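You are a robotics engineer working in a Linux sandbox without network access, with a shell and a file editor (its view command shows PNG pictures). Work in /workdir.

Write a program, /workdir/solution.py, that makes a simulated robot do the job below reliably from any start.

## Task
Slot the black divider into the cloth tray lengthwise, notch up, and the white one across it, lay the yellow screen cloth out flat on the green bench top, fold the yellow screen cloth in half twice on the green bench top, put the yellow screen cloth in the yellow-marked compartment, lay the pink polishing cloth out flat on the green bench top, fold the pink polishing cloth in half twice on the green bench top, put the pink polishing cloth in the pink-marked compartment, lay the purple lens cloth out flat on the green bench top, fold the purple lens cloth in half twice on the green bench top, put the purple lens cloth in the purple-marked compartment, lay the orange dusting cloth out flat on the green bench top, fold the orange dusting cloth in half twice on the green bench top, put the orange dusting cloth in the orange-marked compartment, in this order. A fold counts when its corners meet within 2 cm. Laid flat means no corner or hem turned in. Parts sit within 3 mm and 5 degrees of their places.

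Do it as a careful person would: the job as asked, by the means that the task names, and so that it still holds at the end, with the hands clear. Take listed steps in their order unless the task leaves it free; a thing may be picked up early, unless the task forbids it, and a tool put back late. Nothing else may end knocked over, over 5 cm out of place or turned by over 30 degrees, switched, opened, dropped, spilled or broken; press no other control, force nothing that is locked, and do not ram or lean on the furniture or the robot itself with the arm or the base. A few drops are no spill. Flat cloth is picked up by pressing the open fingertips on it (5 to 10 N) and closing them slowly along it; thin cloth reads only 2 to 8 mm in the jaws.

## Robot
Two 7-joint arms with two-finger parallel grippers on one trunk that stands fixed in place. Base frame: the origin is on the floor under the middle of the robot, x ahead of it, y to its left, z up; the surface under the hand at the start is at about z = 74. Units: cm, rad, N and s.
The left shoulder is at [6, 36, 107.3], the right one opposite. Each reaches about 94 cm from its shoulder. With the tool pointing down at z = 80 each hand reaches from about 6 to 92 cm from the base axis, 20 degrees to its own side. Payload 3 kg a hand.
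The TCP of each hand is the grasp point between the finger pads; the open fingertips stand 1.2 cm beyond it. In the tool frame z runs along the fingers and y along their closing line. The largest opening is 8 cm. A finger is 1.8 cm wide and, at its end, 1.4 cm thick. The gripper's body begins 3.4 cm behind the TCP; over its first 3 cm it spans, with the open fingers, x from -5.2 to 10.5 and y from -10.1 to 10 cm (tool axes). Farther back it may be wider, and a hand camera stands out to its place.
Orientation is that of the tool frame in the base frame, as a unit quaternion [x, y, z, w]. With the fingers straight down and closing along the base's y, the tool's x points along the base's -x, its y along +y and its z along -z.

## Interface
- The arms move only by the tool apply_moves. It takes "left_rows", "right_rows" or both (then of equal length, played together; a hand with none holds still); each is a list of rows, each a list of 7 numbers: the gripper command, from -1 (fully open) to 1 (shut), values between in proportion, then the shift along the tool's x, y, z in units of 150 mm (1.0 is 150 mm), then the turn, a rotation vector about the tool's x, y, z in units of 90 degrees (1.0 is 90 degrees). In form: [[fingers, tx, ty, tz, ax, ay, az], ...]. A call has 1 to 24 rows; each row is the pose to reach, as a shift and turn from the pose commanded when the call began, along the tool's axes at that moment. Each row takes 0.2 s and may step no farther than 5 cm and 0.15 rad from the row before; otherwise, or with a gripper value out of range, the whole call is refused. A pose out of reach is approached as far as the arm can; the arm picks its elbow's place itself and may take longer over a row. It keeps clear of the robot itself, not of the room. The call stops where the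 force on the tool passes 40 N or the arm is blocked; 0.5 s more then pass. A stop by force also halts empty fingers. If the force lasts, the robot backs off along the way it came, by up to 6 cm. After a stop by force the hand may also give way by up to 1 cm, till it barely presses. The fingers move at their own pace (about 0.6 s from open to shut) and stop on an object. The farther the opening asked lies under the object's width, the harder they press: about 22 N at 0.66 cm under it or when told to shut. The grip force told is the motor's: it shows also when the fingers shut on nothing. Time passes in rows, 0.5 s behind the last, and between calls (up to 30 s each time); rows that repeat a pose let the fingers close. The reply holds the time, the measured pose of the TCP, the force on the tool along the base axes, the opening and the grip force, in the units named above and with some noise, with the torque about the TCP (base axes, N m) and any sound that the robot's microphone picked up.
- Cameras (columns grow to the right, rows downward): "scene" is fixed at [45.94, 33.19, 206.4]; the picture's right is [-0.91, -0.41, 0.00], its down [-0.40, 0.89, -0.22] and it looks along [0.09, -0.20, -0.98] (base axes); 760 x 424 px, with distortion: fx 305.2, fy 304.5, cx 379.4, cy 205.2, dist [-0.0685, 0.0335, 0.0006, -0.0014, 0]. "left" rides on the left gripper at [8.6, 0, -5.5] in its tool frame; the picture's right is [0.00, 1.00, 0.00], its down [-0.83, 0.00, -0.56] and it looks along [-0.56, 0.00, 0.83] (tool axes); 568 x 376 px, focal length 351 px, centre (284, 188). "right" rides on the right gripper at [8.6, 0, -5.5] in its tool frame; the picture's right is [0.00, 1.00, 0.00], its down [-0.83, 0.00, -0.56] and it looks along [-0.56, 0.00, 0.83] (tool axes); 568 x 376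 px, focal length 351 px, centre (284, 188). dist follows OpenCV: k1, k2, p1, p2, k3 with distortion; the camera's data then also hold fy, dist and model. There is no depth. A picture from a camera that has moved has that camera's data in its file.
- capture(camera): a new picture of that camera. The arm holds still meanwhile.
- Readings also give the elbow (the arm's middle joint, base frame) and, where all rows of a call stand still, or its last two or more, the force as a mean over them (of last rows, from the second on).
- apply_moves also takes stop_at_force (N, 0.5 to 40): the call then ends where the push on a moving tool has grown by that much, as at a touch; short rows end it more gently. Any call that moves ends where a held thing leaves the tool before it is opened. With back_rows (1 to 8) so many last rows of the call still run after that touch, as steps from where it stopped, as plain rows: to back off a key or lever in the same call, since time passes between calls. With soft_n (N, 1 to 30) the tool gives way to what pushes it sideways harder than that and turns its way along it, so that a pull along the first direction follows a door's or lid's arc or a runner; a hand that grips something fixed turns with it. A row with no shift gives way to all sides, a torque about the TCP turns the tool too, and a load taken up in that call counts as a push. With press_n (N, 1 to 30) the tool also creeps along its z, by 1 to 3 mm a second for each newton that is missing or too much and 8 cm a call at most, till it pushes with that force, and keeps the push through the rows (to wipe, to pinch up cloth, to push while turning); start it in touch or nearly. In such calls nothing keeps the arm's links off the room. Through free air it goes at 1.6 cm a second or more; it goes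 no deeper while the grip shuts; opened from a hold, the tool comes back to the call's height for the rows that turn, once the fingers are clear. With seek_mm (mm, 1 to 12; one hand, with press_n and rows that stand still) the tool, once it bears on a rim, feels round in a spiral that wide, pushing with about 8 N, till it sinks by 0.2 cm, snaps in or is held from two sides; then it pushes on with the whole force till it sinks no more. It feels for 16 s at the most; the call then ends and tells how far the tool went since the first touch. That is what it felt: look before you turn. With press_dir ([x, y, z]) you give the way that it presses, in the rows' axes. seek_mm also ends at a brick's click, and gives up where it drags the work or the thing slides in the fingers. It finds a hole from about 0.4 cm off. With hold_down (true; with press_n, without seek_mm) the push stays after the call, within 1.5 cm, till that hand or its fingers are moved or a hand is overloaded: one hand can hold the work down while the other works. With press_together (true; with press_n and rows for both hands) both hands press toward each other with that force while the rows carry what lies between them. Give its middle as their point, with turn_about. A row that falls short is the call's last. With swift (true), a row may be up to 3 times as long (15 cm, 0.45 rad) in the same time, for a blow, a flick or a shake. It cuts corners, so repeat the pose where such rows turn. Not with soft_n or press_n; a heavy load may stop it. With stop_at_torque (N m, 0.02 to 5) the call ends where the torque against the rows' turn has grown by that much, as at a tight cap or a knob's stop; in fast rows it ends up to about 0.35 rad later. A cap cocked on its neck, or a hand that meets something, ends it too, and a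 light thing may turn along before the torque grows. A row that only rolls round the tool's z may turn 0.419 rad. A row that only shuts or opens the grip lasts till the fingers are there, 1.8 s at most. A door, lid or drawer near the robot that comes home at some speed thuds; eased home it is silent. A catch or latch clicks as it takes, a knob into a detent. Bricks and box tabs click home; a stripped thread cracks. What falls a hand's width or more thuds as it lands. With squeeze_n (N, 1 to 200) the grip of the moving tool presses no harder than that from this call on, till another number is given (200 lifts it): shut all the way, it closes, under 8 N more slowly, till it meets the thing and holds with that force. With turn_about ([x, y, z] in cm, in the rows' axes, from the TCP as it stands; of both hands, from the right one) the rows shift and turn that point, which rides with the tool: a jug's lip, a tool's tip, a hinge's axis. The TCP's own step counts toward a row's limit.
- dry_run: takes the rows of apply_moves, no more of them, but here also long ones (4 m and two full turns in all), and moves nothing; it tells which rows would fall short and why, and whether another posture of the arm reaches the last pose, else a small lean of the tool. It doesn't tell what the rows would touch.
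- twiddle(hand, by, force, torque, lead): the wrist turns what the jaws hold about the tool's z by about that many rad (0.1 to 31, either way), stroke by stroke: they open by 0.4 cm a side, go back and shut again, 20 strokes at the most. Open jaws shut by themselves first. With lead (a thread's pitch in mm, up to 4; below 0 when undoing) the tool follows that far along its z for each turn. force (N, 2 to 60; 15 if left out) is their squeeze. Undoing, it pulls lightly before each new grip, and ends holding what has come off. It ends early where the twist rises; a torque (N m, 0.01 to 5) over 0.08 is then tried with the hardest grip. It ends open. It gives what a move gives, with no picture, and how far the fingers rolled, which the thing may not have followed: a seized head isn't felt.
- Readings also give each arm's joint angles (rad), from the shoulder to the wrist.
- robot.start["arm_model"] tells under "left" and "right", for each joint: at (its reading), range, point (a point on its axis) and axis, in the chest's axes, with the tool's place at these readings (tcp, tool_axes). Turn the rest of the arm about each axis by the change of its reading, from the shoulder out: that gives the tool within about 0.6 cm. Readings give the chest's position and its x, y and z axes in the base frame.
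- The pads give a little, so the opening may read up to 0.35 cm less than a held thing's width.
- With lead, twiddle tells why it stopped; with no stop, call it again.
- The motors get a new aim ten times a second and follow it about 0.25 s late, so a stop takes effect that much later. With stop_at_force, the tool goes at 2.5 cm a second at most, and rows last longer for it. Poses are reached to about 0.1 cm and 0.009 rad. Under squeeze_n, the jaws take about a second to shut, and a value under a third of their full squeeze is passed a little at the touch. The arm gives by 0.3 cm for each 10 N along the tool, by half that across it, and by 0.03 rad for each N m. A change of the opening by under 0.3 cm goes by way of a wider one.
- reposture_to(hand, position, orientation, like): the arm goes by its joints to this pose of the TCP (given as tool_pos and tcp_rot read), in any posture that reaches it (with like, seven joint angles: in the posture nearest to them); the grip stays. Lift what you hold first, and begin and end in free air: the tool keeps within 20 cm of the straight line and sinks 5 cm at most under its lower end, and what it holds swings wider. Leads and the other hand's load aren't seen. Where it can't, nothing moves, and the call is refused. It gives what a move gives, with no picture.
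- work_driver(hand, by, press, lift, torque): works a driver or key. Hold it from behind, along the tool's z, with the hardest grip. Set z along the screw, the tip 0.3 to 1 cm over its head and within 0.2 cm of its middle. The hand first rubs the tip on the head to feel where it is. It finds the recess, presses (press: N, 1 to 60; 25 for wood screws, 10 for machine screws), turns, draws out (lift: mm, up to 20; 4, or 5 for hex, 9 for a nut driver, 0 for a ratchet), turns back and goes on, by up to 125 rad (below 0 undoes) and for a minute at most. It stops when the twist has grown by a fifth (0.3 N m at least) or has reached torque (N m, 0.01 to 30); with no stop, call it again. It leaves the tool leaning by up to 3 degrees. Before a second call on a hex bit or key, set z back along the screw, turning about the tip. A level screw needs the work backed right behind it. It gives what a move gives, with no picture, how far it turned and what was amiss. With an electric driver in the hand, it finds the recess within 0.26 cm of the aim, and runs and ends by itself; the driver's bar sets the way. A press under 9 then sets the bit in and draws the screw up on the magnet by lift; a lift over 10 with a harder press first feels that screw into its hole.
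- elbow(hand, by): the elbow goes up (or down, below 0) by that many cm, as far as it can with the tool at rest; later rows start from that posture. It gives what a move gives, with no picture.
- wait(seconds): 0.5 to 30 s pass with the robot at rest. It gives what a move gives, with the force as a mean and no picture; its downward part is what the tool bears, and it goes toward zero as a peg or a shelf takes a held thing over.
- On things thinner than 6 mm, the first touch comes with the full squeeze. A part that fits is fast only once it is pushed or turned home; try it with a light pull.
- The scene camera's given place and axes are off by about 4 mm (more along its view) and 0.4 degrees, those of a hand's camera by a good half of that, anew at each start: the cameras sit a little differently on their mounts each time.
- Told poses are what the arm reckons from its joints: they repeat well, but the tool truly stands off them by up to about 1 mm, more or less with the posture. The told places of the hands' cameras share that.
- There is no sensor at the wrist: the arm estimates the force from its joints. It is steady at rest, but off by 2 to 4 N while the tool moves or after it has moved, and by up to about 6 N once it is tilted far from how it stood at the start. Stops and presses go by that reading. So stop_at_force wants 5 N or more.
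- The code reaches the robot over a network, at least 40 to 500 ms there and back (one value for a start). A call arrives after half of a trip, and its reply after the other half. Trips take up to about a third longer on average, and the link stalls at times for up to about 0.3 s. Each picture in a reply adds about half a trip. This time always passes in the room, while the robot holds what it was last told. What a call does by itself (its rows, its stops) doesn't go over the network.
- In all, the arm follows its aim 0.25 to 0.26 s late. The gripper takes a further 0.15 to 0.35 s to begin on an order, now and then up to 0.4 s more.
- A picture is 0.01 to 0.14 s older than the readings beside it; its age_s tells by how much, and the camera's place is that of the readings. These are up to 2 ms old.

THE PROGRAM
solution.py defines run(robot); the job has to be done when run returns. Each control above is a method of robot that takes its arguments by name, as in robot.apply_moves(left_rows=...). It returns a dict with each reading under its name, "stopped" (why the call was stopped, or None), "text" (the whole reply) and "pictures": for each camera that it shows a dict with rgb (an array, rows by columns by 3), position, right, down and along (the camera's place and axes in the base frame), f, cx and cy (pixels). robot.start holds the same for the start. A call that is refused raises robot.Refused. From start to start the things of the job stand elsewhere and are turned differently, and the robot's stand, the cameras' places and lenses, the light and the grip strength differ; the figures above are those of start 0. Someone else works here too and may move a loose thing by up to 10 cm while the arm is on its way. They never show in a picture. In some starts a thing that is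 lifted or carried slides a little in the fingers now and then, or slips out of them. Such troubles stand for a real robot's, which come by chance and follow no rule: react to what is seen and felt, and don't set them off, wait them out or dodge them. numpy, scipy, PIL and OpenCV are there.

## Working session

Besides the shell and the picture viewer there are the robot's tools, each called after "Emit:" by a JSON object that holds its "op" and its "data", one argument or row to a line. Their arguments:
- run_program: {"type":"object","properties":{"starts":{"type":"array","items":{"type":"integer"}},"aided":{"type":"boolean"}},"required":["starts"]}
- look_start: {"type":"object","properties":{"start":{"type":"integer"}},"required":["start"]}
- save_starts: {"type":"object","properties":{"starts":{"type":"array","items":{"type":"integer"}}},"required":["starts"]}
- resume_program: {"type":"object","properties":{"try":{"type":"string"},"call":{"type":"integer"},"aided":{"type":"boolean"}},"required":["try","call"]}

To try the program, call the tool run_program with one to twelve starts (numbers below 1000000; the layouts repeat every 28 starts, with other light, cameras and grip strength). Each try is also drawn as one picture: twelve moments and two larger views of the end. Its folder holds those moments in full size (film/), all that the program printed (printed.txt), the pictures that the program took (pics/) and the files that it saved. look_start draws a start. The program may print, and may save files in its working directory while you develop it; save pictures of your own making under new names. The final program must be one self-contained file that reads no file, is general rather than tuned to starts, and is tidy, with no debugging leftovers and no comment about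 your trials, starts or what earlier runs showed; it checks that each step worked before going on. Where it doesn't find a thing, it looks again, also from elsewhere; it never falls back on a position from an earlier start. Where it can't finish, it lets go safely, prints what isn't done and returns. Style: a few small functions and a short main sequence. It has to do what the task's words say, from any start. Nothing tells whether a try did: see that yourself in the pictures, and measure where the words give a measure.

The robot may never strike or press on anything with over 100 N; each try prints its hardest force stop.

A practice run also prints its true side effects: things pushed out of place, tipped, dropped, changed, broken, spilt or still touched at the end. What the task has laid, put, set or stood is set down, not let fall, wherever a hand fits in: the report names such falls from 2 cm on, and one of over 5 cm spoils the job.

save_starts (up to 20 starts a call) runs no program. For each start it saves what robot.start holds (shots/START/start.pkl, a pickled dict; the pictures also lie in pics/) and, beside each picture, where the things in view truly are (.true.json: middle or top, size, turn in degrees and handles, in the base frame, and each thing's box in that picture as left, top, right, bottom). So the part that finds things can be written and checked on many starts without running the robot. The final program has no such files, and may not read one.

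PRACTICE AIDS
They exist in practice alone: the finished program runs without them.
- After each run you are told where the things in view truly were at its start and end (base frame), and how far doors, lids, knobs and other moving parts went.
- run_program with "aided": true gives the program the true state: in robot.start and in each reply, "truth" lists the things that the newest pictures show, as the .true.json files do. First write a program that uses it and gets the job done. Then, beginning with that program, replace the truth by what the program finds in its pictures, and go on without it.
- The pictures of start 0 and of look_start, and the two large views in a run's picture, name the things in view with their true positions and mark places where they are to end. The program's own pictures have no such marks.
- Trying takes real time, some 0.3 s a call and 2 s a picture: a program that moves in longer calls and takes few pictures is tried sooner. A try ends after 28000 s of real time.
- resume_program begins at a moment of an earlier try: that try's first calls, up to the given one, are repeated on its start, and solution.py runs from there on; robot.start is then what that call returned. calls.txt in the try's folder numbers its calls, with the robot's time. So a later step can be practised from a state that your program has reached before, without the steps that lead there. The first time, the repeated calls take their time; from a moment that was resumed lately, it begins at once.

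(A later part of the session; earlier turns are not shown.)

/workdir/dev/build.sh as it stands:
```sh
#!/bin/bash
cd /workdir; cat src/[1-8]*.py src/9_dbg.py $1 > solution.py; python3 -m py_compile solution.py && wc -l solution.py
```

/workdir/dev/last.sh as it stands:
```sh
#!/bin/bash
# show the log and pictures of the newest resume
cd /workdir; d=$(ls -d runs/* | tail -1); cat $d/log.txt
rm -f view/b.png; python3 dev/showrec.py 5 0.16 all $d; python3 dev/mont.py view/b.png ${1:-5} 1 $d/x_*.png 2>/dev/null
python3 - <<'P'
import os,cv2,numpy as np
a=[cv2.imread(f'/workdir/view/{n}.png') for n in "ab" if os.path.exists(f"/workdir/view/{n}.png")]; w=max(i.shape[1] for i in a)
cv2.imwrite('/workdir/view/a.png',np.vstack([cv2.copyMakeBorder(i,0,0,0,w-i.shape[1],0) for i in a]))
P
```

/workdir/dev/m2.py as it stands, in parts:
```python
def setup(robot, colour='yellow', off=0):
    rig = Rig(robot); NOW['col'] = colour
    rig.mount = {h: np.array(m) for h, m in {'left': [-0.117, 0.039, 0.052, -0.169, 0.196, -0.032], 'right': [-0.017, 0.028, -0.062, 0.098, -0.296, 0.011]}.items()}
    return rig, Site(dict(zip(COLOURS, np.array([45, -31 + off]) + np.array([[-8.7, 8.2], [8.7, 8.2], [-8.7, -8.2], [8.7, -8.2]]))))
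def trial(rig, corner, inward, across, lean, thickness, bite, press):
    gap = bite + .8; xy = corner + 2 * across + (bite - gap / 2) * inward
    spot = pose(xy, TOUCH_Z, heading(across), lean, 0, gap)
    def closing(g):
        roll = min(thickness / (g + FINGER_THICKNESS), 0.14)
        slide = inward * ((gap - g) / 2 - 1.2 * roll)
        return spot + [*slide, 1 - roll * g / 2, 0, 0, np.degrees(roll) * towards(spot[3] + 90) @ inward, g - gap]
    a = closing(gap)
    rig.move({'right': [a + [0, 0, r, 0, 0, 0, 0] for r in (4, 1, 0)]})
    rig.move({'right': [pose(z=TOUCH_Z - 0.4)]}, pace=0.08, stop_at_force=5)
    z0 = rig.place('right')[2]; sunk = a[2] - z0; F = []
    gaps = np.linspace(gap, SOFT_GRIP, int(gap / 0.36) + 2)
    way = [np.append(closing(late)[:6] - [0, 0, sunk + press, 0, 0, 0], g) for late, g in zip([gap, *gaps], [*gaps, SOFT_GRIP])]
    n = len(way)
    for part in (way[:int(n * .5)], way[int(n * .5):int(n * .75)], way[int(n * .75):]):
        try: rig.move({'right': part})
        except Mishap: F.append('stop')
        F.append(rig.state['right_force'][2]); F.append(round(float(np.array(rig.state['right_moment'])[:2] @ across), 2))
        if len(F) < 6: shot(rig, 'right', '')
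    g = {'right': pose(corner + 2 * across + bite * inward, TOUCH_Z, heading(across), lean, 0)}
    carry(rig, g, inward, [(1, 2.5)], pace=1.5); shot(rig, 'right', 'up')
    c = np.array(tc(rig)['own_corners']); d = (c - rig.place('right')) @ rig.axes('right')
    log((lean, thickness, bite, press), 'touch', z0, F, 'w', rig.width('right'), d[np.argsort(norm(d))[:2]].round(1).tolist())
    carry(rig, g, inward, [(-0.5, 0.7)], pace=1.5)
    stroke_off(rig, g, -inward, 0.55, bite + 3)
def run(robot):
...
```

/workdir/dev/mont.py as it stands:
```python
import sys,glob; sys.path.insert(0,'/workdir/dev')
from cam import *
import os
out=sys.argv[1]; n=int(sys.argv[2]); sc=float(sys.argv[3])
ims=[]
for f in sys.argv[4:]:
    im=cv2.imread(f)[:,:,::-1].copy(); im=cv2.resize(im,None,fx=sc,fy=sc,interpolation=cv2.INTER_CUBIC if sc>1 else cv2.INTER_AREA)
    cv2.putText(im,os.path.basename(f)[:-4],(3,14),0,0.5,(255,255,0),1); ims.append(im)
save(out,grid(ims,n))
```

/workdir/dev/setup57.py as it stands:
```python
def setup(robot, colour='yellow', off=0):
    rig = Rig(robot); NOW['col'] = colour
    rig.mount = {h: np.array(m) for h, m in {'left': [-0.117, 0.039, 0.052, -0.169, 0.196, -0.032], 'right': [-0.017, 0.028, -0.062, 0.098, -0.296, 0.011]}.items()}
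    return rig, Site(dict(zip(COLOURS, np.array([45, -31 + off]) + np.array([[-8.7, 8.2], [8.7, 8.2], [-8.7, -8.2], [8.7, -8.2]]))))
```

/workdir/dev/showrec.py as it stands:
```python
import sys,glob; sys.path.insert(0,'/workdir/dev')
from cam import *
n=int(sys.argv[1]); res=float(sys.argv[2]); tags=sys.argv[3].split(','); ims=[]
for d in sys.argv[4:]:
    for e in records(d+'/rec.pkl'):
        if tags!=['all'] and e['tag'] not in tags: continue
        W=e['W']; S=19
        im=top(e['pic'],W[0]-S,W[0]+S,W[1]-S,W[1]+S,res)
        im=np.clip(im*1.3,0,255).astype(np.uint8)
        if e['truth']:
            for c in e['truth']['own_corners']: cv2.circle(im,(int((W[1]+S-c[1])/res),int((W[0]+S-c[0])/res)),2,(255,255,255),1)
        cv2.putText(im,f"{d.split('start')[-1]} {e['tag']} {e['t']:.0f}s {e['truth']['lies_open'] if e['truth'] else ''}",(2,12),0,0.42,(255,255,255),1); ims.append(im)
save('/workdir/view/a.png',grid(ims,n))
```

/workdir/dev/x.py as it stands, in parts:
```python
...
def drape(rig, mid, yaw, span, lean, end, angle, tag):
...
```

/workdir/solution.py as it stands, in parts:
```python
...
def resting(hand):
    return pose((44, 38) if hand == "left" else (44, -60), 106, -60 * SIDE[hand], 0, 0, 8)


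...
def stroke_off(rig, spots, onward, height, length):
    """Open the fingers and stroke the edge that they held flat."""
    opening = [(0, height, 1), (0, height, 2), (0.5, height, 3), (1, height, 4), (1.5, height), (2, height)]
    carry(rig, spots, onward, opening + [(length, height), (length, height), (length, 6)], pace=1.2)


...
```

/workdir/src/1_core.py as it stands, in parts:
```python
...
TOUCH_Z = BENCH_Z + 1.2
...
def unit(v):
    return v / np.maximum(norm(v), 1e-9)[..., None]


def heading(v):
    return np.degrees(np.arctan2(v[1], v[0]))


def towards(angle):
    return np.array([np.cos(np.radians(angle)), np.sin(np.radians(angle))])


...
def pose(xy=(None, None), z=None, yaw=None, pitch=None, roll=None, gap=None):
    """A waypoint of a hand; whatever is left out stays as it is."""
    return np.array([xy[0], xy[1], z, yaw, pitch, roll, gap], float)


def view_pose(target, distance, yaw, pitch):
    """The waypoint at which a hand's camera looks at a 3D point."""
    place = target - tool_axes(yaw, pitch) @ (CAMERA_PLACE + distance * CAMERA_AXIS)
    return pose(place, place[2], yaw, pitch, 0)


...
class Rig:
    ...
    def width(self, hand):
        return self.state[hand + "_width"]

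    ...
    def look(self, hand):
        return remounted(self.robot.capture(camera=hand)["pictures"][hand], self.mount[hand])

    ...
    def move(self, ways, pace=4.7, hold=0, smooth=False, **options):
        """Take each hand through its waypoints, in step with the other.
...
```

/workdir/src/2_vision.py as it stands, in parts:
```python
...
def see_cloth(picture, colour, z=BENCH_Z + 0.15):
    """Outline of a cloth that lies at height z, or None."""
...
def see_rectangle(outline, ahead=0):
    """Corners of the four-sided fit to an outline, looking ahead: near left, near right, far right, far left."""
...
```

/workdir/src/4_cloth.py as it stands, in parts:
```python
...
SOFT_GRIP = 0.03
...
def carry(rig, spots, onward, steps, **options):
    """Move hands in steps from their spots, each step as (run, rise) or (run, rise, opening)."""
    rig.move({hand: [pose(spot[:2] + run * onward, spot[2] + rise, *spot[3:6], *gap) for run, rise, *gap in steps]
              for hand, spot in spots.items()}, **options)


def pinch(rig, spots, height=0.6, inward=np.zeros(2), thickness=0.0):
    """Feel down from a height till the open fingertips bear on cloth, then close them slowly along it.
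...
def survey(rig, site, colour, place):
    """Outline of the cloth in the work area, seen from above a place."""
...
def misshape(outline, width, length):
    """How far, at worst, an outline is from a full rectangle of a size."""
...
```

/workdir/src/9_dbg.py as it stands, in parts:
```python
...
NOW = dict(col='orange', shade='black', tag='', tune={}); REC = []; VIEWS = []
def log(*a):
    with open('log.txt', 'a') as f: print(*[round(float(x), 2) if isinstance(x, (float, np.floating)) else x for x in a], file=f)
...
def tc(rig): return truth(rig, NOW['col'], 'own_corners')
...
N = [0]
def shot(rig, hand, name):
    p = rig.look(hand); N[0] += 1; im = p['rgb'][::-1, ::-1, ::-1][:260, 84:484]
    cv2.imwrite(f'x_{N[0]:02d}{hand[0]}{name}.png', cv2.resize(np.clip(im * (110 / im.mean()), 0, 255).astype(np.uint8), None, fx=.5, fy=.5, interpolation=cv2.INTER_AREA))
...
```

View /workdir/view/a.png

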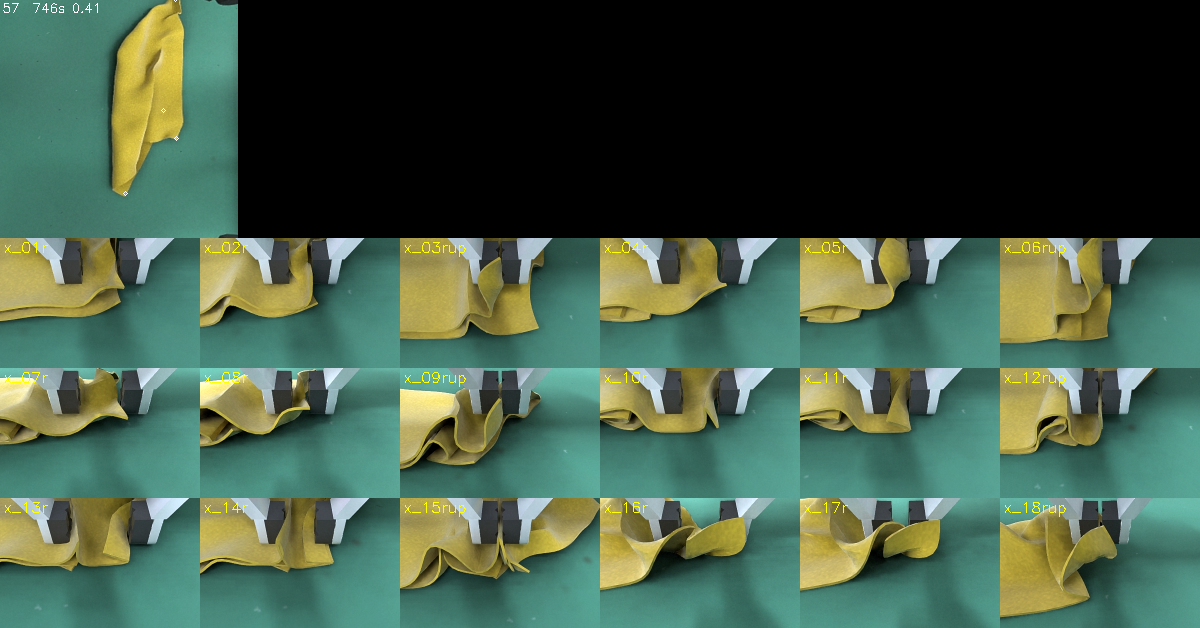

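```bash
cd /workdir
cat dev/setup57.py > dev/m2.py; cat >> dev/m2.py <<'E'
def both(rig, tag):
    shot(rig, 'right', tag); p = rig.look('left'); im = p['rgb'][::-1, ::-1, ::-1][50:310, 84:484]
    cv2.imwrite(f'x_{N[0]:02d}s.png', cv2.resize(np.clip(im * (110 / im.mean()), 0, 255).astype(np.uint8), None, fx=.5, fy=.5, interpolation=cv2.INTER_AREA))
    log(tag, rig.width('right'), tc(rig)['own_corners'])
def run(robot):
    rig, site = setup(robot)
    try:
        o = see_cloth(rig.look('left'), 'yellow')
        nl, nr, fr, fl = see_rectangle(o, -18)
        crease, hems = (nl + fl) / 2, (nr + fr) / 2; mid = (crease + hems) / 2
        rig.move({'left': [view_pose(np.append(mid, 78), 33, -125, 22)]})
        g = {'right': pose(mid + 1.0 * unit(crease - hems), TOUCH_Z, heading(crease - hems), 0, 0, 7.7)}; u = towards(heading(crease - hems) - 90)
        pinch(rig, g); both(rig, 'p1')
        carry(rig, g, u, [(0, 4)], pace=1); both(rig, 'up4')
        g = {'right': pose(mid, TOUCH_Z, heading(crease - hems), 0, 0, 7.7)}
        carry(rig, g, u, [(0, 2), (0, 2, 2), (0, 1.5, 4), (0, 1, 6), (0, .5)], pace=1); both(rig, 'open')
        carry(rig, g, u, [(0, .45, 4), (0, .5, 2), (0, .45, 1), (0, .5, SOFT_GRIP)], hold=2); both(rig, 'p2')
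        carry(rig, g, u, [(0, 13)], pace=1.5); both(rig, 'hang')
        carry(rig, g, u, [(-8, 13), (-8, 11), (-6, 8.5), (-2, 6.8), (1.5, 4.5), (5, 2.2), (7, 1)], pace=2); both(rig, 'laid')
        carry(rig, g, u, [(7, 1, 2), (7, 1, 4), (7, 1), (7, 1), (8.5, 2.5), (10, 5)])
        NOW['tag'] = 'f2'; o = survey(rig, site, 'yellow', site.work); misshape(o, 12.8, 12.8)
    except Exception: log(traceback.format_exc())
E
bash dev/build.sh dev/m2.py
```

```text
1108 solution.py
```

Emit:
{"op": "resume_program", "data": {
  "try": "034_start57",
  "call": 234,
  "aided": true
}}

```text
start 57: the program ran to its end; ended at 675 s after 26 calls; force stops 0; side effects: none; picture: runs/036_start57/film.png
truly, at the start (base frame, cm): black divider middle [68.5, -10.6, 76.5], turned -100.0 degrees; white divider middle [73.6, -11.5, 76.5], turned -100.0 degrees; yellow screen cloth middle [35.2, 27.4, 75.7], its own corners [[38.9, 26.5, 74.1], [34.3, 35.1, 74.1], [31.3, 21.8, 74.6], [36.6, 16.1, 74.2]], 22% lying open; green bench top top [63.0, 2.5, 74.0], turned 90.0 degrees; yellow-marked compartment top [36.3, -22.8, 74.4], turned -90.0 degrees; pink polishing cloth middle [37.8, 51.6, 75.8], its own corners [[39.9, 44.9, 74.1], [32.3, 53.0, 74.1], [33.4, 63.5, 74.1], [42.4, 48.2, 74.2]], 38% lying open; pink-marked compartment top [53.7, -22.8, 74.4], turned -90.0 degrees; purple lens cloth middle [60.5, 53.3, 75.7], its own corners [[62.2, 56.0, 74.1], [56.0, 61.4, 74.3], [48.4, 55.0, 74.1], [61.6, 44.3, 74.1]], 38% lying open; purple-marked compartment top [36.3, -39.2, 74.4], turned -90.0 degrees; orange dusting cloth middle [62.9, 28.5, 75.9], its own corners [[59.0, 22.3, 74.1], [55.3, 27.8, 74.1], [54.7, 37.2, 74.4], [73.9, 32.8, 74.1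]], 37% lying open; orange-marked compartment top [53.7, -39.2, 74.4], turned -90.0 degrees; cloth tray middle [45.0, -31.0, 76.0], turned -90.0 degrees; divider stand middle [71.0, -11.0, 75.0], turned -100.0 degrees; black test plug middle [68.4, -67.7, 74.5], turned -90.0 degrees
truly, at the end (base frame, cm): black divider middle [45.0, -31.0, 76.1], turned -180.0 degrees; white divider middle [44.9, -31.0, 76.1], turned -90.0 degrees; yellow screen cloth middle [49.9, 7.9, 75.4], its own corners [[39.8, 10.4, 74.1], [45.3, 3.3, 77.5], [45.2, 1.3, 74.2], [51.1, 5.1, 74.1]], 32% lying open; green bench top top [63.0, 2.5, 74.0], turned 90.0 degrees; yellow-marked compartment top [36.3, -22.8, 74.4], turned -90.0 degrees; pink polishing cloth middle [37.8, 51.6, 75.8], its own corners [[39.9, 44.9, 74.1], [32.3, 53.0, 74.1], [33.4, 63.5, 74.1], [42.4, 48.2, 74.2]], 38% lying open; pink-marked compartment top [53.7, -22.8, 74.4], turned -90.0 degrees; purple lens cloth middle [60.5, 53.3, 75.7], its own corners [[62.2, 56.0, 74.1], [56.0, 61.4, 74.3], [48.4, 55.0, 74.1], [61.6, 44.3, 74.1]], 38% lying open; orange dusting cloth middle [81.2, 35.7, 76.2], its own corners [[77.4, 36.0, 74.1], [73.1, 35.7, 74.1], [80.4, 36.5, 74.1], [87.1, 32.7, 74.1]], 21% lying open; orange-marked compartment top [53.7, -39.2, 74.4], turned -90.0 degrees; cloth tray middle [45.0, -31.0, 76.0], turned -90.0 degrees; divider stand middle [71.0, -11.0, 75.0], turned -101.0 degrees
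```

```bash
cd /workdir; bash dev/last.sh 6 | grep -vE "hanging|flaw" | uniq | cut -c1-170
```

```text
   pinch 639.8 0.17 [75.46] [(6.8, 0.26)]
p1 0.26 [[34.4, 5.1, 74.3], [38.2, 5.1, 75.3], [56.6, -0.5, 75.2], [58.5, -1.6, 75.0]]
up4 0.26 [[34.4, 5.1, 74.3], [38.7, 4.4, 75.2], [55.3, -0.8, 75.1], [58.4, -1.6, 75.0]]
open 6.03 [[34.4, 5.1, 74.3], [38.6, 4.4, 75.3], [55.4, -1.3, 75.3], [58.4, -1.6, 75.0]]
p2 0.3 [[34.4, 5.1, 74.2], [39.5, 4.2, 75.3], [53.9, -1.4, 75.3], [58.4, -1.5, 75.0]]
hang 0.3 [[38.0, 9.8, 74.1], [45.9, 4.3, 78.8], [46.7, 0.5, 79.1], [59.2, 2.7, 74.1]]
laid 0.3 [[39.8, 10.4, 74.2], [47.0, 3.3, 78.2], [46.0, 2.0, 74.3], [52.1, 4.9, 74.1]]
 survey yellow f2 t 674.6 area 183 (0.32, 78.0) [ 3.9  7.   7.   9.6 10.6 12.5]
  shape [17.65  9.29 16.27 12.05] blunt 1.59 ragged 2.48
```

View /workdir/view/a.png

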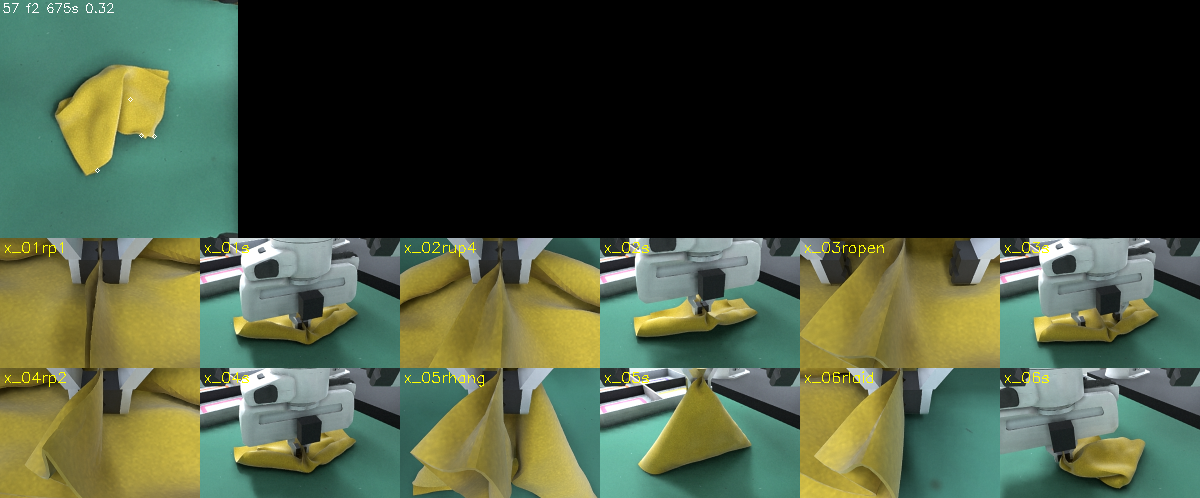

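```bash
cd /workdir
sed -n '/^def trial/,/^def run/p' runs/035_start57/solution.py | sed -n '1,/^def run/p' | head -n -1 > dev/trial.py
python3 - <<'P'
s=open('/workdir/dev/trial.py').read()
s=s.replace("def trial(rig, corner, inward, across, lean, thickness, bite, press):","def trial(rig, corner, inward, across, lean, thickness, bite, press, back=True):")
s=s.replace("for part in (way[:int(n * .5)], way[int(n * .5):int(n * .75)], way[int(n * .75):]):","for part in [way[int(n * a):int(n * b)] for a, b in ((0, .3), (.3, .5), (.5, .7), (.7, .85), (.85, 1))]:")
s=s.replace("if len(F) < 6: shot","shot").replace("; F.append(round(float(np.array(rig.state['right_moment'])[:2] @ across), 2))","")
s=s.replace("    stroke_off(rig, g, -inward, 0.55, bite + 3)","    carry(rig, g, inward, [(-.5, .7, 2), (-.5, .7, 4), (-.5, 8)])")
open('/workdir/dev/trial.py','w').write(s)
P
cat dev/setup57.py dev/trial.py > dev/m2.py; cat >> dev/m2.py <<'E'
def run(robot):
    rig, site = setup(robot)
    try:
        nl, nr, fr, fl = see_rectangle(see_cloth(rig.look('left'), 'yellow'), -18)
        rig.move({'left': [resting('left')]})
        rig.move({'right': [pose((57, 0), TOUCH_Z + 8, 72, 0, 0, 4)]})
        trial(rig, fr, unit(nr - fr), unit(fl - fr), 0, .5, 6.5, .1)
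        trial(rig, nr, unit(fr - nr), unit(nl - nr), 18, .4, 5.2, .1)
    except Exception: log(traceback.format_exc())
E
bash dev/build.sh dev/m2.py
```

```text
1120 solution.py
```

Emit:
{"op": "resume_program", "data": {
  "try": "034_start57",
  "call": 234,
  "aided": true
}}

```text
start 57: the program ran to its end; ended at 666 s after 35 calls; force stops 0; side effects: none; picture: runs/037_start57/film.png
truly, at the start (base frame, cm): black divider middle [68.5, -10.6, 76.5], turned -100.0 degrees; white divider middle [73.6, -11.5, 76.5], turned -100.0 degrees; yellow screen cloth middle [35.2, 27.4, 75.7], its own corners [[38.9, 26.5, 74.1], [34.3, 35.1, 74.1], [31.3, 21.8, 74.6], [36.6, 16.1, 74.2]], 22% lying open; green bench top top [63.0, 2.5, 74.0], turned 90.0 degrees; yellow-marked compartment top [36.3, -22.8, 74.4], turned -90.0 degrees; pink polishing cloth middle [37.8, 51.6, 75.8], its own corners [[39.9, 44.9, 74.1], [32.3, 53.0, 74.1], [33.4, 63.5, 74.1], [42.4, 48.2, 74.2]], 38% lying open; pink-marked compartment top [53.7, -22.8, 74.4], turned -90.0 degrees; purple lens cloth middle [60.5, 53.3, 75.7], its own corners [[62.2, 56.0, 74.1], [56.0, 61.4, 74.3], [48.4, 55.0, 74.1], [61.6, 44.3, 74.1]], 38% lying open; purple-marked compartment top [36.3, -39.2, 74.4], turned -90.0 degrees; orange dusting cloth middle [62.9, 28.5, 75.9], its own corners [[59.0, 22.3, 74.1], [55.3, 27.8, 74.1], [54.7, 37.2, 74.4], [73.9, 32.8, 74.1]], 37% lying open; orange-marked compartment top [53.7, -39.2, 74.4], turned -90.0 degrees; cloth tray middle [45.0, -31.0, 76.0], turned -90.0 degrees; divider stand middle [71.0, -11.0, 75.0], turned -100.0 degrees; black test plug middle [68.4, -67.7, 74.5], turned -90.0 degrees
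truly, at the end (base frame, cm): black divider middle [45.0, -31.0, 76.1], turned -180.0 degrees; white divider middle [44.9, -31.0, 76.1], turned -90.0 degrees; yellow screen cloth middle [48.1, 6.0, 74.7], its own corners [[37.4, 4.3, 74.1], [38.2, 4.8, 77.4], [55.1, -1.0, 74.1], [54.8, -0.9, 74.3]], 42% lying open; green bench top top [63.0, 2.5, 74.0], turned 90.0 degrees; yellow-marked compartment top [36.3, -22.8, 74.4], turned -90.0 degrees; pink polishing cloth middle [37.8, 51.6, 75.8], its own corners [[39.9, 44.9, 74.1], [32.3, 53.0, 74.1], [33.4, 63.5, 74.1], [42.4, 48.2, 74.2]], 38% lying open; pink-marked compartment top [53.7, -22.8, 74.4], turned -90.0 degrees; purple lens cloth middle [60.5, 53.3, 75.7], its own corners [[62.2, 56.0, 74.1], [56.0, 61.4, 74.3], [48.4, 55.0, 74.1], [61.6, 44.3, 74.1]], 38% lying open; purple-marked compartment top [36.3, -39.2, 74.4], turned -90.0 degrees; orange dusting cloth middle [81.2, 35.7, 76.2], its own corners [[77.4, 36.0, 74.1], [73.1, 35.7, 74.1], [80.4, 36.5, 74.1], [87.1, 32.7, 74.1]], 21% lying open; orange-marked compartment top [53.7, -39.2, 74.4], turned -90.0 degrees; divider stand middle [71.0, -11.0, 75.0], turned -101.0 degrees; cloth tray middle [45.0, -31.0, 76.0], turned -90.0 degrees
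```

```bash
cd /workdir; d=$(ls -d runs/* | tail -1); cut -c1-170 $d/log.txt; python3 dev/mont.py view/a.png 6 1 $d/x_*.png
```

```text
(0, 0.5, 6.5, 0.1) touch 75.5 [3.1, 5.6, 5.8, 7.1, 2.2] w 0.37 [[1.6, -0.1, 1.1], [1.8, 0.1, 0.9]]
(18, 0.4, 5.2, 0.1) touch 75.64 [6.1, 7.8, 7.5, 11.9, 7.9] w 0.41 [[-1.0, 0.2, -1.2], [2.0, 0.3, 0.7]]
```

View /workdir/view/a.png

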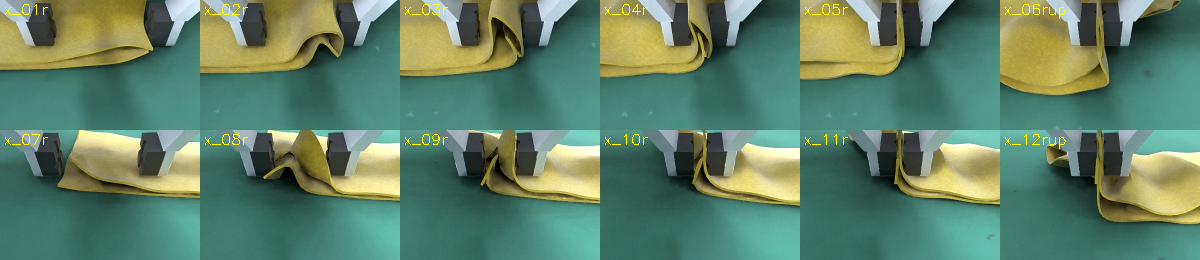

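```bash
cd /workdir && ls && wc -l src/* && cat src/1_core.py src/2_vision.py
```

```text
__pycache__
dev
pics
runs
shots
solution.py
src
start0
view
  194 src/1_core.py
  147 src/2_vision.py
  177 src/3_tray.py
  461 src/4_cloth.py
   46 src/5_main.py
   57 src/9_dbg.py
 1082 total
"""Slot two dividers into a tray, then lay out, fold and stow four cloths.

Lengths are in cm and angles in degrees, in the robot's base frame.
"""
import re
from contextlib import suppress

import cv2
import numpy as np
from scipy.ndimage import distance_transform_edt, map_coordinates
from scipy.optimize import least_squares
from scipy.spatial.transform import Rotation

SIDE = {"left": 1, "right": -1}
OTHER = {"left": "right", "right": "left"}
SHOULDER = {"left": np.array([6.0, 36.0]), "right": np.array([6.0, -36.0])}
CAMERA_PLACE = np.array([8.6, 0.0, -5.5])
CAMERA_AXIS = np.array([-0.56, 0.0, 0.83])
BENCH_Z = 74.0
TOUCH_Z = BENCH_Z + 1.2
TRAY_FLOOR_Z = BENCH_Z + 0.4
TRAY_RIM_Z = BENCH_Z + 4.0
COLOURS = ("yellow", "pink", "purple", "orange")


class Mishap(Exception):
    """A step did not go as planned."""


# ---------------------------------------------------------------- geometry

def norm(v):
    return np.linalg.norm(v, axis=-1)


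def unit(v):
    return v / np.maximum(norm(v), 1e-9)[..., None]


def heading(v):
    return np.degrees(np.arctan2(v[1], v[0]))


def towards(angle):
    return np.array([np.cos(np.radians(angle)), np.sin(np.radians(angle))])


def wrap(angle, span=360):
    return (angle + span / 2) % span - span / 2


def turned(points, angle):
    """Points (2D or 3D) turned about the vertical."""
    size = np.shape(points)[-1]
    return points @ Rotation.from_euler("z", -angle, degrees=True).as_matrix()[:size, :size]


# ------------------------------------------------------------------ motion

def tool_axes(yaw, pitch=0.0, roll=0.0):
    """Fingers down, camera facing along yaw; pitch swings the fingers forward."""
    return Rotation.from_euler("ZYX", [yaw, -pitch, roll], degrees=True).as_matrix() * [-1, 1, -1]


def pose(xy=(None, None), z=None, yaw=None, pitch=None, roll=None, gap=None):
    """A waypoint of a hand; whatever is left out stays as it is."""
    return np.array([xy[0], xy[1], z, yaw, pitch, roll, gap], float)


def view_pose(target, distance, yaw, pitch):
    """The waypoint at which a hand's camera looks at a 3D point."""
    place = target - tool_axes(yaw, pitch) @ (CAMERA_PLACE + distance * CAMERA_AXIS)
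    return pose(place, place[2], yaw, pitch, 0)


def bearing(hand, xy):
    return heading(xy - SHOULDER[hand])


def reach(hand, xy):
    return norm(xy - SHOULDER[hand])


def easy_yaw(hand, xy, yaw, span=360):
    """The yaw, give or take whole spans, nearest the middle of the wrist's range."""
    middle = bearing(hand, xy[:2]) - 45 * SIDE[hand]
    return middle + wrap(yaw - middle, span)


class Rig:
    """The robot, moved by waypoints in the base frame."""

    def __init__(self, robot):
        self.robot = robot
        self.state = robot.start
        self.aim = {hand: self.measured(hand) for hand in SIDE}
        self.mount = {hand: np.zeros(6) for hand in SIDE}

    def place(self, hand):
        return np.array(self.state[hand + "_tool_pos"], float)

    def axes(self, hand):
        return Rotation.from_quat(self.state[hand + "_tcp_rot"]).as_matrix()

    def width(self, hand):
        return self.state[hand + "_width"]

    def holds(self, hand):
        return self.aim[hand][6] < 0.1 and self.width(hand) > 0.11

    def measured(self, hand):
        place = self.place(hand)
        yaw, dip, roll = Rotation.from_matrix(self.axes(hand) * [-1, 1, -1]).as_euler("ZYX", degrees=True)
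        return pose(place, place[2], easy_yaw(hand, place, yaw), -dip, roll, self.width(hand))

    def look(self, hand):
        return remounted(self.robot.capture(camera=hand)["pictures"][hand], self.mount[hand])

    def raise_elbows(self):
        """Bring back an elbow that has drifted to the side; the hands must be in free air."""
        for hand in SIDE:
            joints, place = self.state[hand + "_joint angles"], self.measured(hand)
            if abs(joints[2]) > 0.6 and not self.holds(hand):
                swing, twist = SIDE[hand] * np.radians([-bearing(hand, place[:2]), place[3] - bearing(hand, place[:2])])
                upright = [swing, joints[1], 0, joints[3], 0, joints[5], twist]
                before = self.state["t"]  #dbg
                with suppress(self.robot.Refused):
                    self.state = self.robot.reposture_to(hand=hand, position=place[:3].tolist(), like=[*map(float, upright)],
                                                         orientation=list(self.state[hand + "_tcp_rot"]))
                log("   elbow", before, self.state["t"] - before, hand, joints[:3], self.state[hand + "_joint angles"][:3], norm(self.place(hand) - place[:3]), self.state["stopped"])  #dbg

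    def move(self, ways, pace=4.7, hold=0, smooth=False, **options):
        """Take each hand through its waypoints, in step with the other.

        Returns whether a touch that was asked for ended the move. A knock is a Mishap;
        after a stop without force, the move goes on.
        """
        legs = max(len(way) for way in ways.values())
        paths = np.array([[self.aim[hand]] + way + [pose()] * (legs - len(way)) for hand, way in ways.items()])
        for leg in range(legs):
            paths[:, leg + 1] = np.where(np.isnan(paths[:, leg + 1]), paths[:, leg], paths[:, leg + 1])
        for _ in range(5):
            paths[:, 0, :6] = [self.measured(hand)[:6] for hand in ways]
            stopped, leg = self.follow(dict(zip(ways, paths)), row_moments(paths, pace, hold, smooth), options)
            if not stopped:
                return False
            if "force" in stopped:
                break
            paths = paths[:, leg:]
        if "force" in stopped and "stop_at_force" in options:
            return True
        raise Mishap(stopped)

    def follow(self, paths, moments, options):
        """Play the rows of some paths; returns why and on which leg they were stopped, if so."""
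        for first in range(0, len(moments), 24):
            part = moments[first:first + 24]
            tracks = {hand: np.array([np.interp(part, range(len(path)), column) for column in path.T]).T
                      for hand, path in paths.items()}
            rows = {hand + "_rows": [self.row(hand, point) for point in track] for hand, track in tracks.items()}
            self.state = self.robot.apply_moves(**rows, **options)
            trace(self, tracks, options)  #dbg
            stopped = self.state["stopped"]
            found = re.search(r"row (\d+)", stopped or "")
            last = min(int(found[1]), len(part)) - 1 if found else -1
            self.aim.update({hand: track[last] for hand, track in tracks.items()})
            if stopped:
                self.stay(*paths)
                return stopped, int(np.ceil(part[last])) - 1
        return None, None

    def stay(self, *hands):
        for hand in hands:
            self.aim[hand][:6] = self.measured(hand)[:6]

    def row(self, hand, point):
        axes = self.axes(hand)
        shift = (point[:3] - self.place(hand)) @ axes / 15
        turn = Rotation.from_matrix(axes.T @ tool_axes(*point[3:6])).as_rotvec(degrees=True) / 90
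        return [float(value) for value in (np.clip(1 - point[6] / 4, -1, 1), *shift, *turn)]


def row_moments(paths, pace, hold, smooth):
    """Where along the paths' legs the rows fall, so that no row steps too far."""
    step = np.abs(np.diff(paths, axis=1))
    turn = np.hypot(step[..., 3] + step[..., 5], step[..., 4])
    rows = np.maximum(np.maximum(norm(step[..., :3]) / pace, turn / 8).max(axis=0), 1)
    marks = np.append(0, np.cumsum(rows if smooth else np.ceil(rows)))
    share = np.linspace(0, 1, int(np.ceil(marks[-1] * (1.5 if smooth else 1))) + 1)[1:]
    if smooth:
        share = share ** 2 * (3 - 2 * share)
    return np.interp(np.append(share, [1] * hold) * marks[-1], marks, range(len(marks)))


# ------------------------------------------------------------------ vision

# Lowest hue, highest hue and lowest saturation.
TINTS = {"yellow": (42, 68, 0.45), "pink": (305, 358, 0.22), "purple": (238, 290, 0.25),
         "orange": (5, 28.5, 0.42), "green": (130, 190, 0.3), "brown": (28.5, 48, 0.27)}


def remounted(picture, error):
    """The picture with its camera shifted and turned by an error given in the camera's axes."""
    axes = np.array([picture["right"], picture["down"], picture["along"]], float)
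    right, down, along = Rotation.from_rotvec(error[3:], degrees=True).as_matrix() @ axes
    return dict(picture, position=picture["position"] + error[:3] @ axes, right=right, down=down, along=along)


def project(picture, points):
    """Pixels at which 3D points show."""
    seen = (points - picture["position"]) @ np.array([picture["right"], picture["down"], picture["along"]]).T
    return picture["f"] * seen[:, :2] / np.maximum(seen[:, 2:], 1e-3) + [picture["cx"] - 0.5, picture["cy"] - 0.5]


def rays(picture, pixels):
    slope = (np.reshape(pixels, (-1, 2)) - [picture["cx"] - 0.5, picture["cy"] - 0.5]) / picture["f"]
    return slope @ np.array([picture["right"], picture["down"]]) + picture["along"]


def on_level(picture, pixels, z):
    """Where pixels lie on the level plane at height z."""
    ray, eye = rays(picture, pixels), picture["position"]
    return np.float32(eye[:2] + ray[:, :2] * (z - eye[2]) / np.minimum(ray[:, 2:], -1e-3))


def hsv(picture):
    return cv2.split(cv2.cvtColor(cv2.GaussianBlur(np.float32(picture["rgb"]) / 255, (0, 0), 0.8), cv2.COLOR_RGB2HSV))


def tint_mask(picture, colour, against_grey=False):
    low, high, pale = TINTS[colour]
    if against_grey:
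        cast = np.median(picture["rgb"], axis=(0, 1))
        picture = dict(picture, rgb=picture["rgb"] / cast * cast.mean())
        low, high, pale = low - 6, high + 8, 0.2
    hue, saturation, value = hsv(picture)
    return np.uint8((hue > low) & (hue < high) & (saturation > pale) & (saturation * value > 0.03))


def square(size):
    return np.ones((size, size), np.uint8)


def contours(mask, mode=cv2.RETR_EXTERNAL):
    return [c for c in cv2.findContours(mask, mode, cv2.CHAIN_APPROX_NONE)[0] if len(c) > 40]


def middle_of(outline):
    moments = cv2.moments(np.float32(outline))
    return np.array([moments["m10"], moments["m01"]]) / moments["m00"]


def see_marks(picture):
    """Middles of the tray's coloured frames that show whole, by colour."""
    marks = {}
    for colour in COLOURS:
        for contour in contours(tint_mask(picture, colour), cv2.RETR_LIST):
            outline = on_level(picture, contour, TRAY_FLOOR_Z)
            area, box = cv2.contourArea(outline), np.prod(cv2.minAreaRect(outline)[1])
            if cv2.contourArea(contour, oriented=True) > 0 and 85 < area < 135 and area > 0.93 * box:
                marks[colour] = middle_of(outline)
    return marks


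def see_bars(picture, shade, top_z):
    """Black or white bars standing over the bench, each as (middle, direction, length) of its top edge."""
    _, saturation, value = hsv(picture)
    green = tint_mask(picture, "green")
    if not green.any():
        return []
    ground = green | tint_mask(picture, "brown")
    bright = value > 0.7 * np.median(value[green > 0])
    bars = []
    for contour in contours(cv2.morphologyEx(np.uint8((saturation < 0.27) & (bright == (shade == "white"))),
                                             cv2.MORPH_OPEN, square(3))):
        blob = cv2.drawContours(np.zeros_like(green), [contour], 0, 1, -1)
        around = cv2.dilate(blob, square(11)) > cv2.dilate(blob, square(7))
        outline = on_level(picture, contour, top_z)
        _, size, angle = cv2.minAreaRect(outline)
        if max(size) < 12 or min(size) > 7 or ground[around].mean() < 0.55:
            continue
        angle += 90 * (size[0] < size[1])
        along, across = turned(outline - picture["position"][:2], -angle).T
        far = np.percentile(across, 90 if across.mean() > 0 else 10)
        middle = [(along.min() + along.max()) / 2, far - 0.15 * np.sign(far)]
        bars.append((picture["position"][:2] + turned(middle, angle), angle, np.ptp(along)))
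    return bars


def see_cloth(picture, colour, z=BENCH_Z + 0.15):
    """Outline of a cloth that lies at height z, or None."""
    core = cv2.morphologyEx(tint_mask(picture, colour), cv2.MORPH_OPEN, square(3))
    solid = cv2.erode(core, square(21))
    outlines = [on_level(picture, contour, z) for contour in contours(core)
                if (cv2.drawContours(np.zeros_like(core), [contour], 0, 1, -1) & solid).any()]
    outlines = [outline for outline in outlines if 25 < cv2.contourArea(outline) < 900]
    return max(outlines, key=cv2.contourArea, default=None)


def see_notch(picture, middle, angle, z):
    """Where a bar's face is cut through at height z, or None."""
    along = np.arange(-4, 4, 0.04)
    points = np.array([[*(middle + step * towards(angle)), z + rise] for rise in (-0.3, 0, 0.3) for step in along])
    pixels = np.float32(project(picture, points)).reshape(3, -1, 2)
    face = cv2.remap(np.float32(picture["rgb"]), pixels, None, cv2.INTER_LINEAR).mean(axis=0)
    contrast = norm(face - np.median(face, axis=0))
    cut = along[contrast > contrast.max() / 2]
    log("   notch", contrast.max(), np.ptp(cut), cut.mean())  #dbg
    if contrast.max() > 20 and 0.25 < np.ptp(cut) < 1.3:
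        return middle + cut.mean() * towards(angle)
    return None


def see_corners(outline):
    """Sharp outward corners of an outline, each as (tip, one edge's direction, the other's)."""
    ring = outline if cv2.contourArea(outline, oriented=True) > 0 else outline[::-1]
    ring = np.vstack([ring, ring[:1]])
    run = np.append(0, np.cumsum(norm(np.diff(ring, axis=0))))
    ring = np.column_stack([np.interp(np.arange(0, run[-1], 0.1), run, column) for column in ring.T])
    ahead = unit(np.roll(ring, -35, axis=0) - np.roll(ring, -6, axis=0))
    behind = unit(np.roll(ring, 35, axis=0) - np.roll(ring, 6, axis=0))
    chord = unit(np.roll(ring, -20, axis=0) - np.roll(ring, 20, axis=0))
    bulge = np.sum((ring - np.roll(ring, 20, axis=0)) * turned(chord, -90), axis=1)
    peaks = (bulge > 0.8) & (bulge == np.max([np.roll(bulge, shift) for shift in range(-15, 16)], axis=0))
    return list(zip(ring[peaks], ahead[peaks], behind[peaks]))


def see_rectangle(outline, ahead=0):
    """Corners of the four-sided fit to an outline, looking ahead: near left, near right, far right, far left."""
    middle, _, angle = cv2.minAreaRect(outline)
    angle = ahead + wrap(angle - ahead, 90)
    lines = []
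    for quarter in range(4):
        out, along = turned(outline - middle, -angle - 90 - 90 * quarter).T
        side = (out > 0.5 * out.max()) & (np.abs(along) < 0.8 * along.max())
        slope, offset = np.polyfit(along[side], out[side], 1)
        lines.append([*turned([1, -slope], angle + 90 + 90 * quarter), -offset])
    meets = np.cross(lines, np.roll(lines, -1, axis=0))
    return middle + meets[:, :2] / meets[:, 2:]
```

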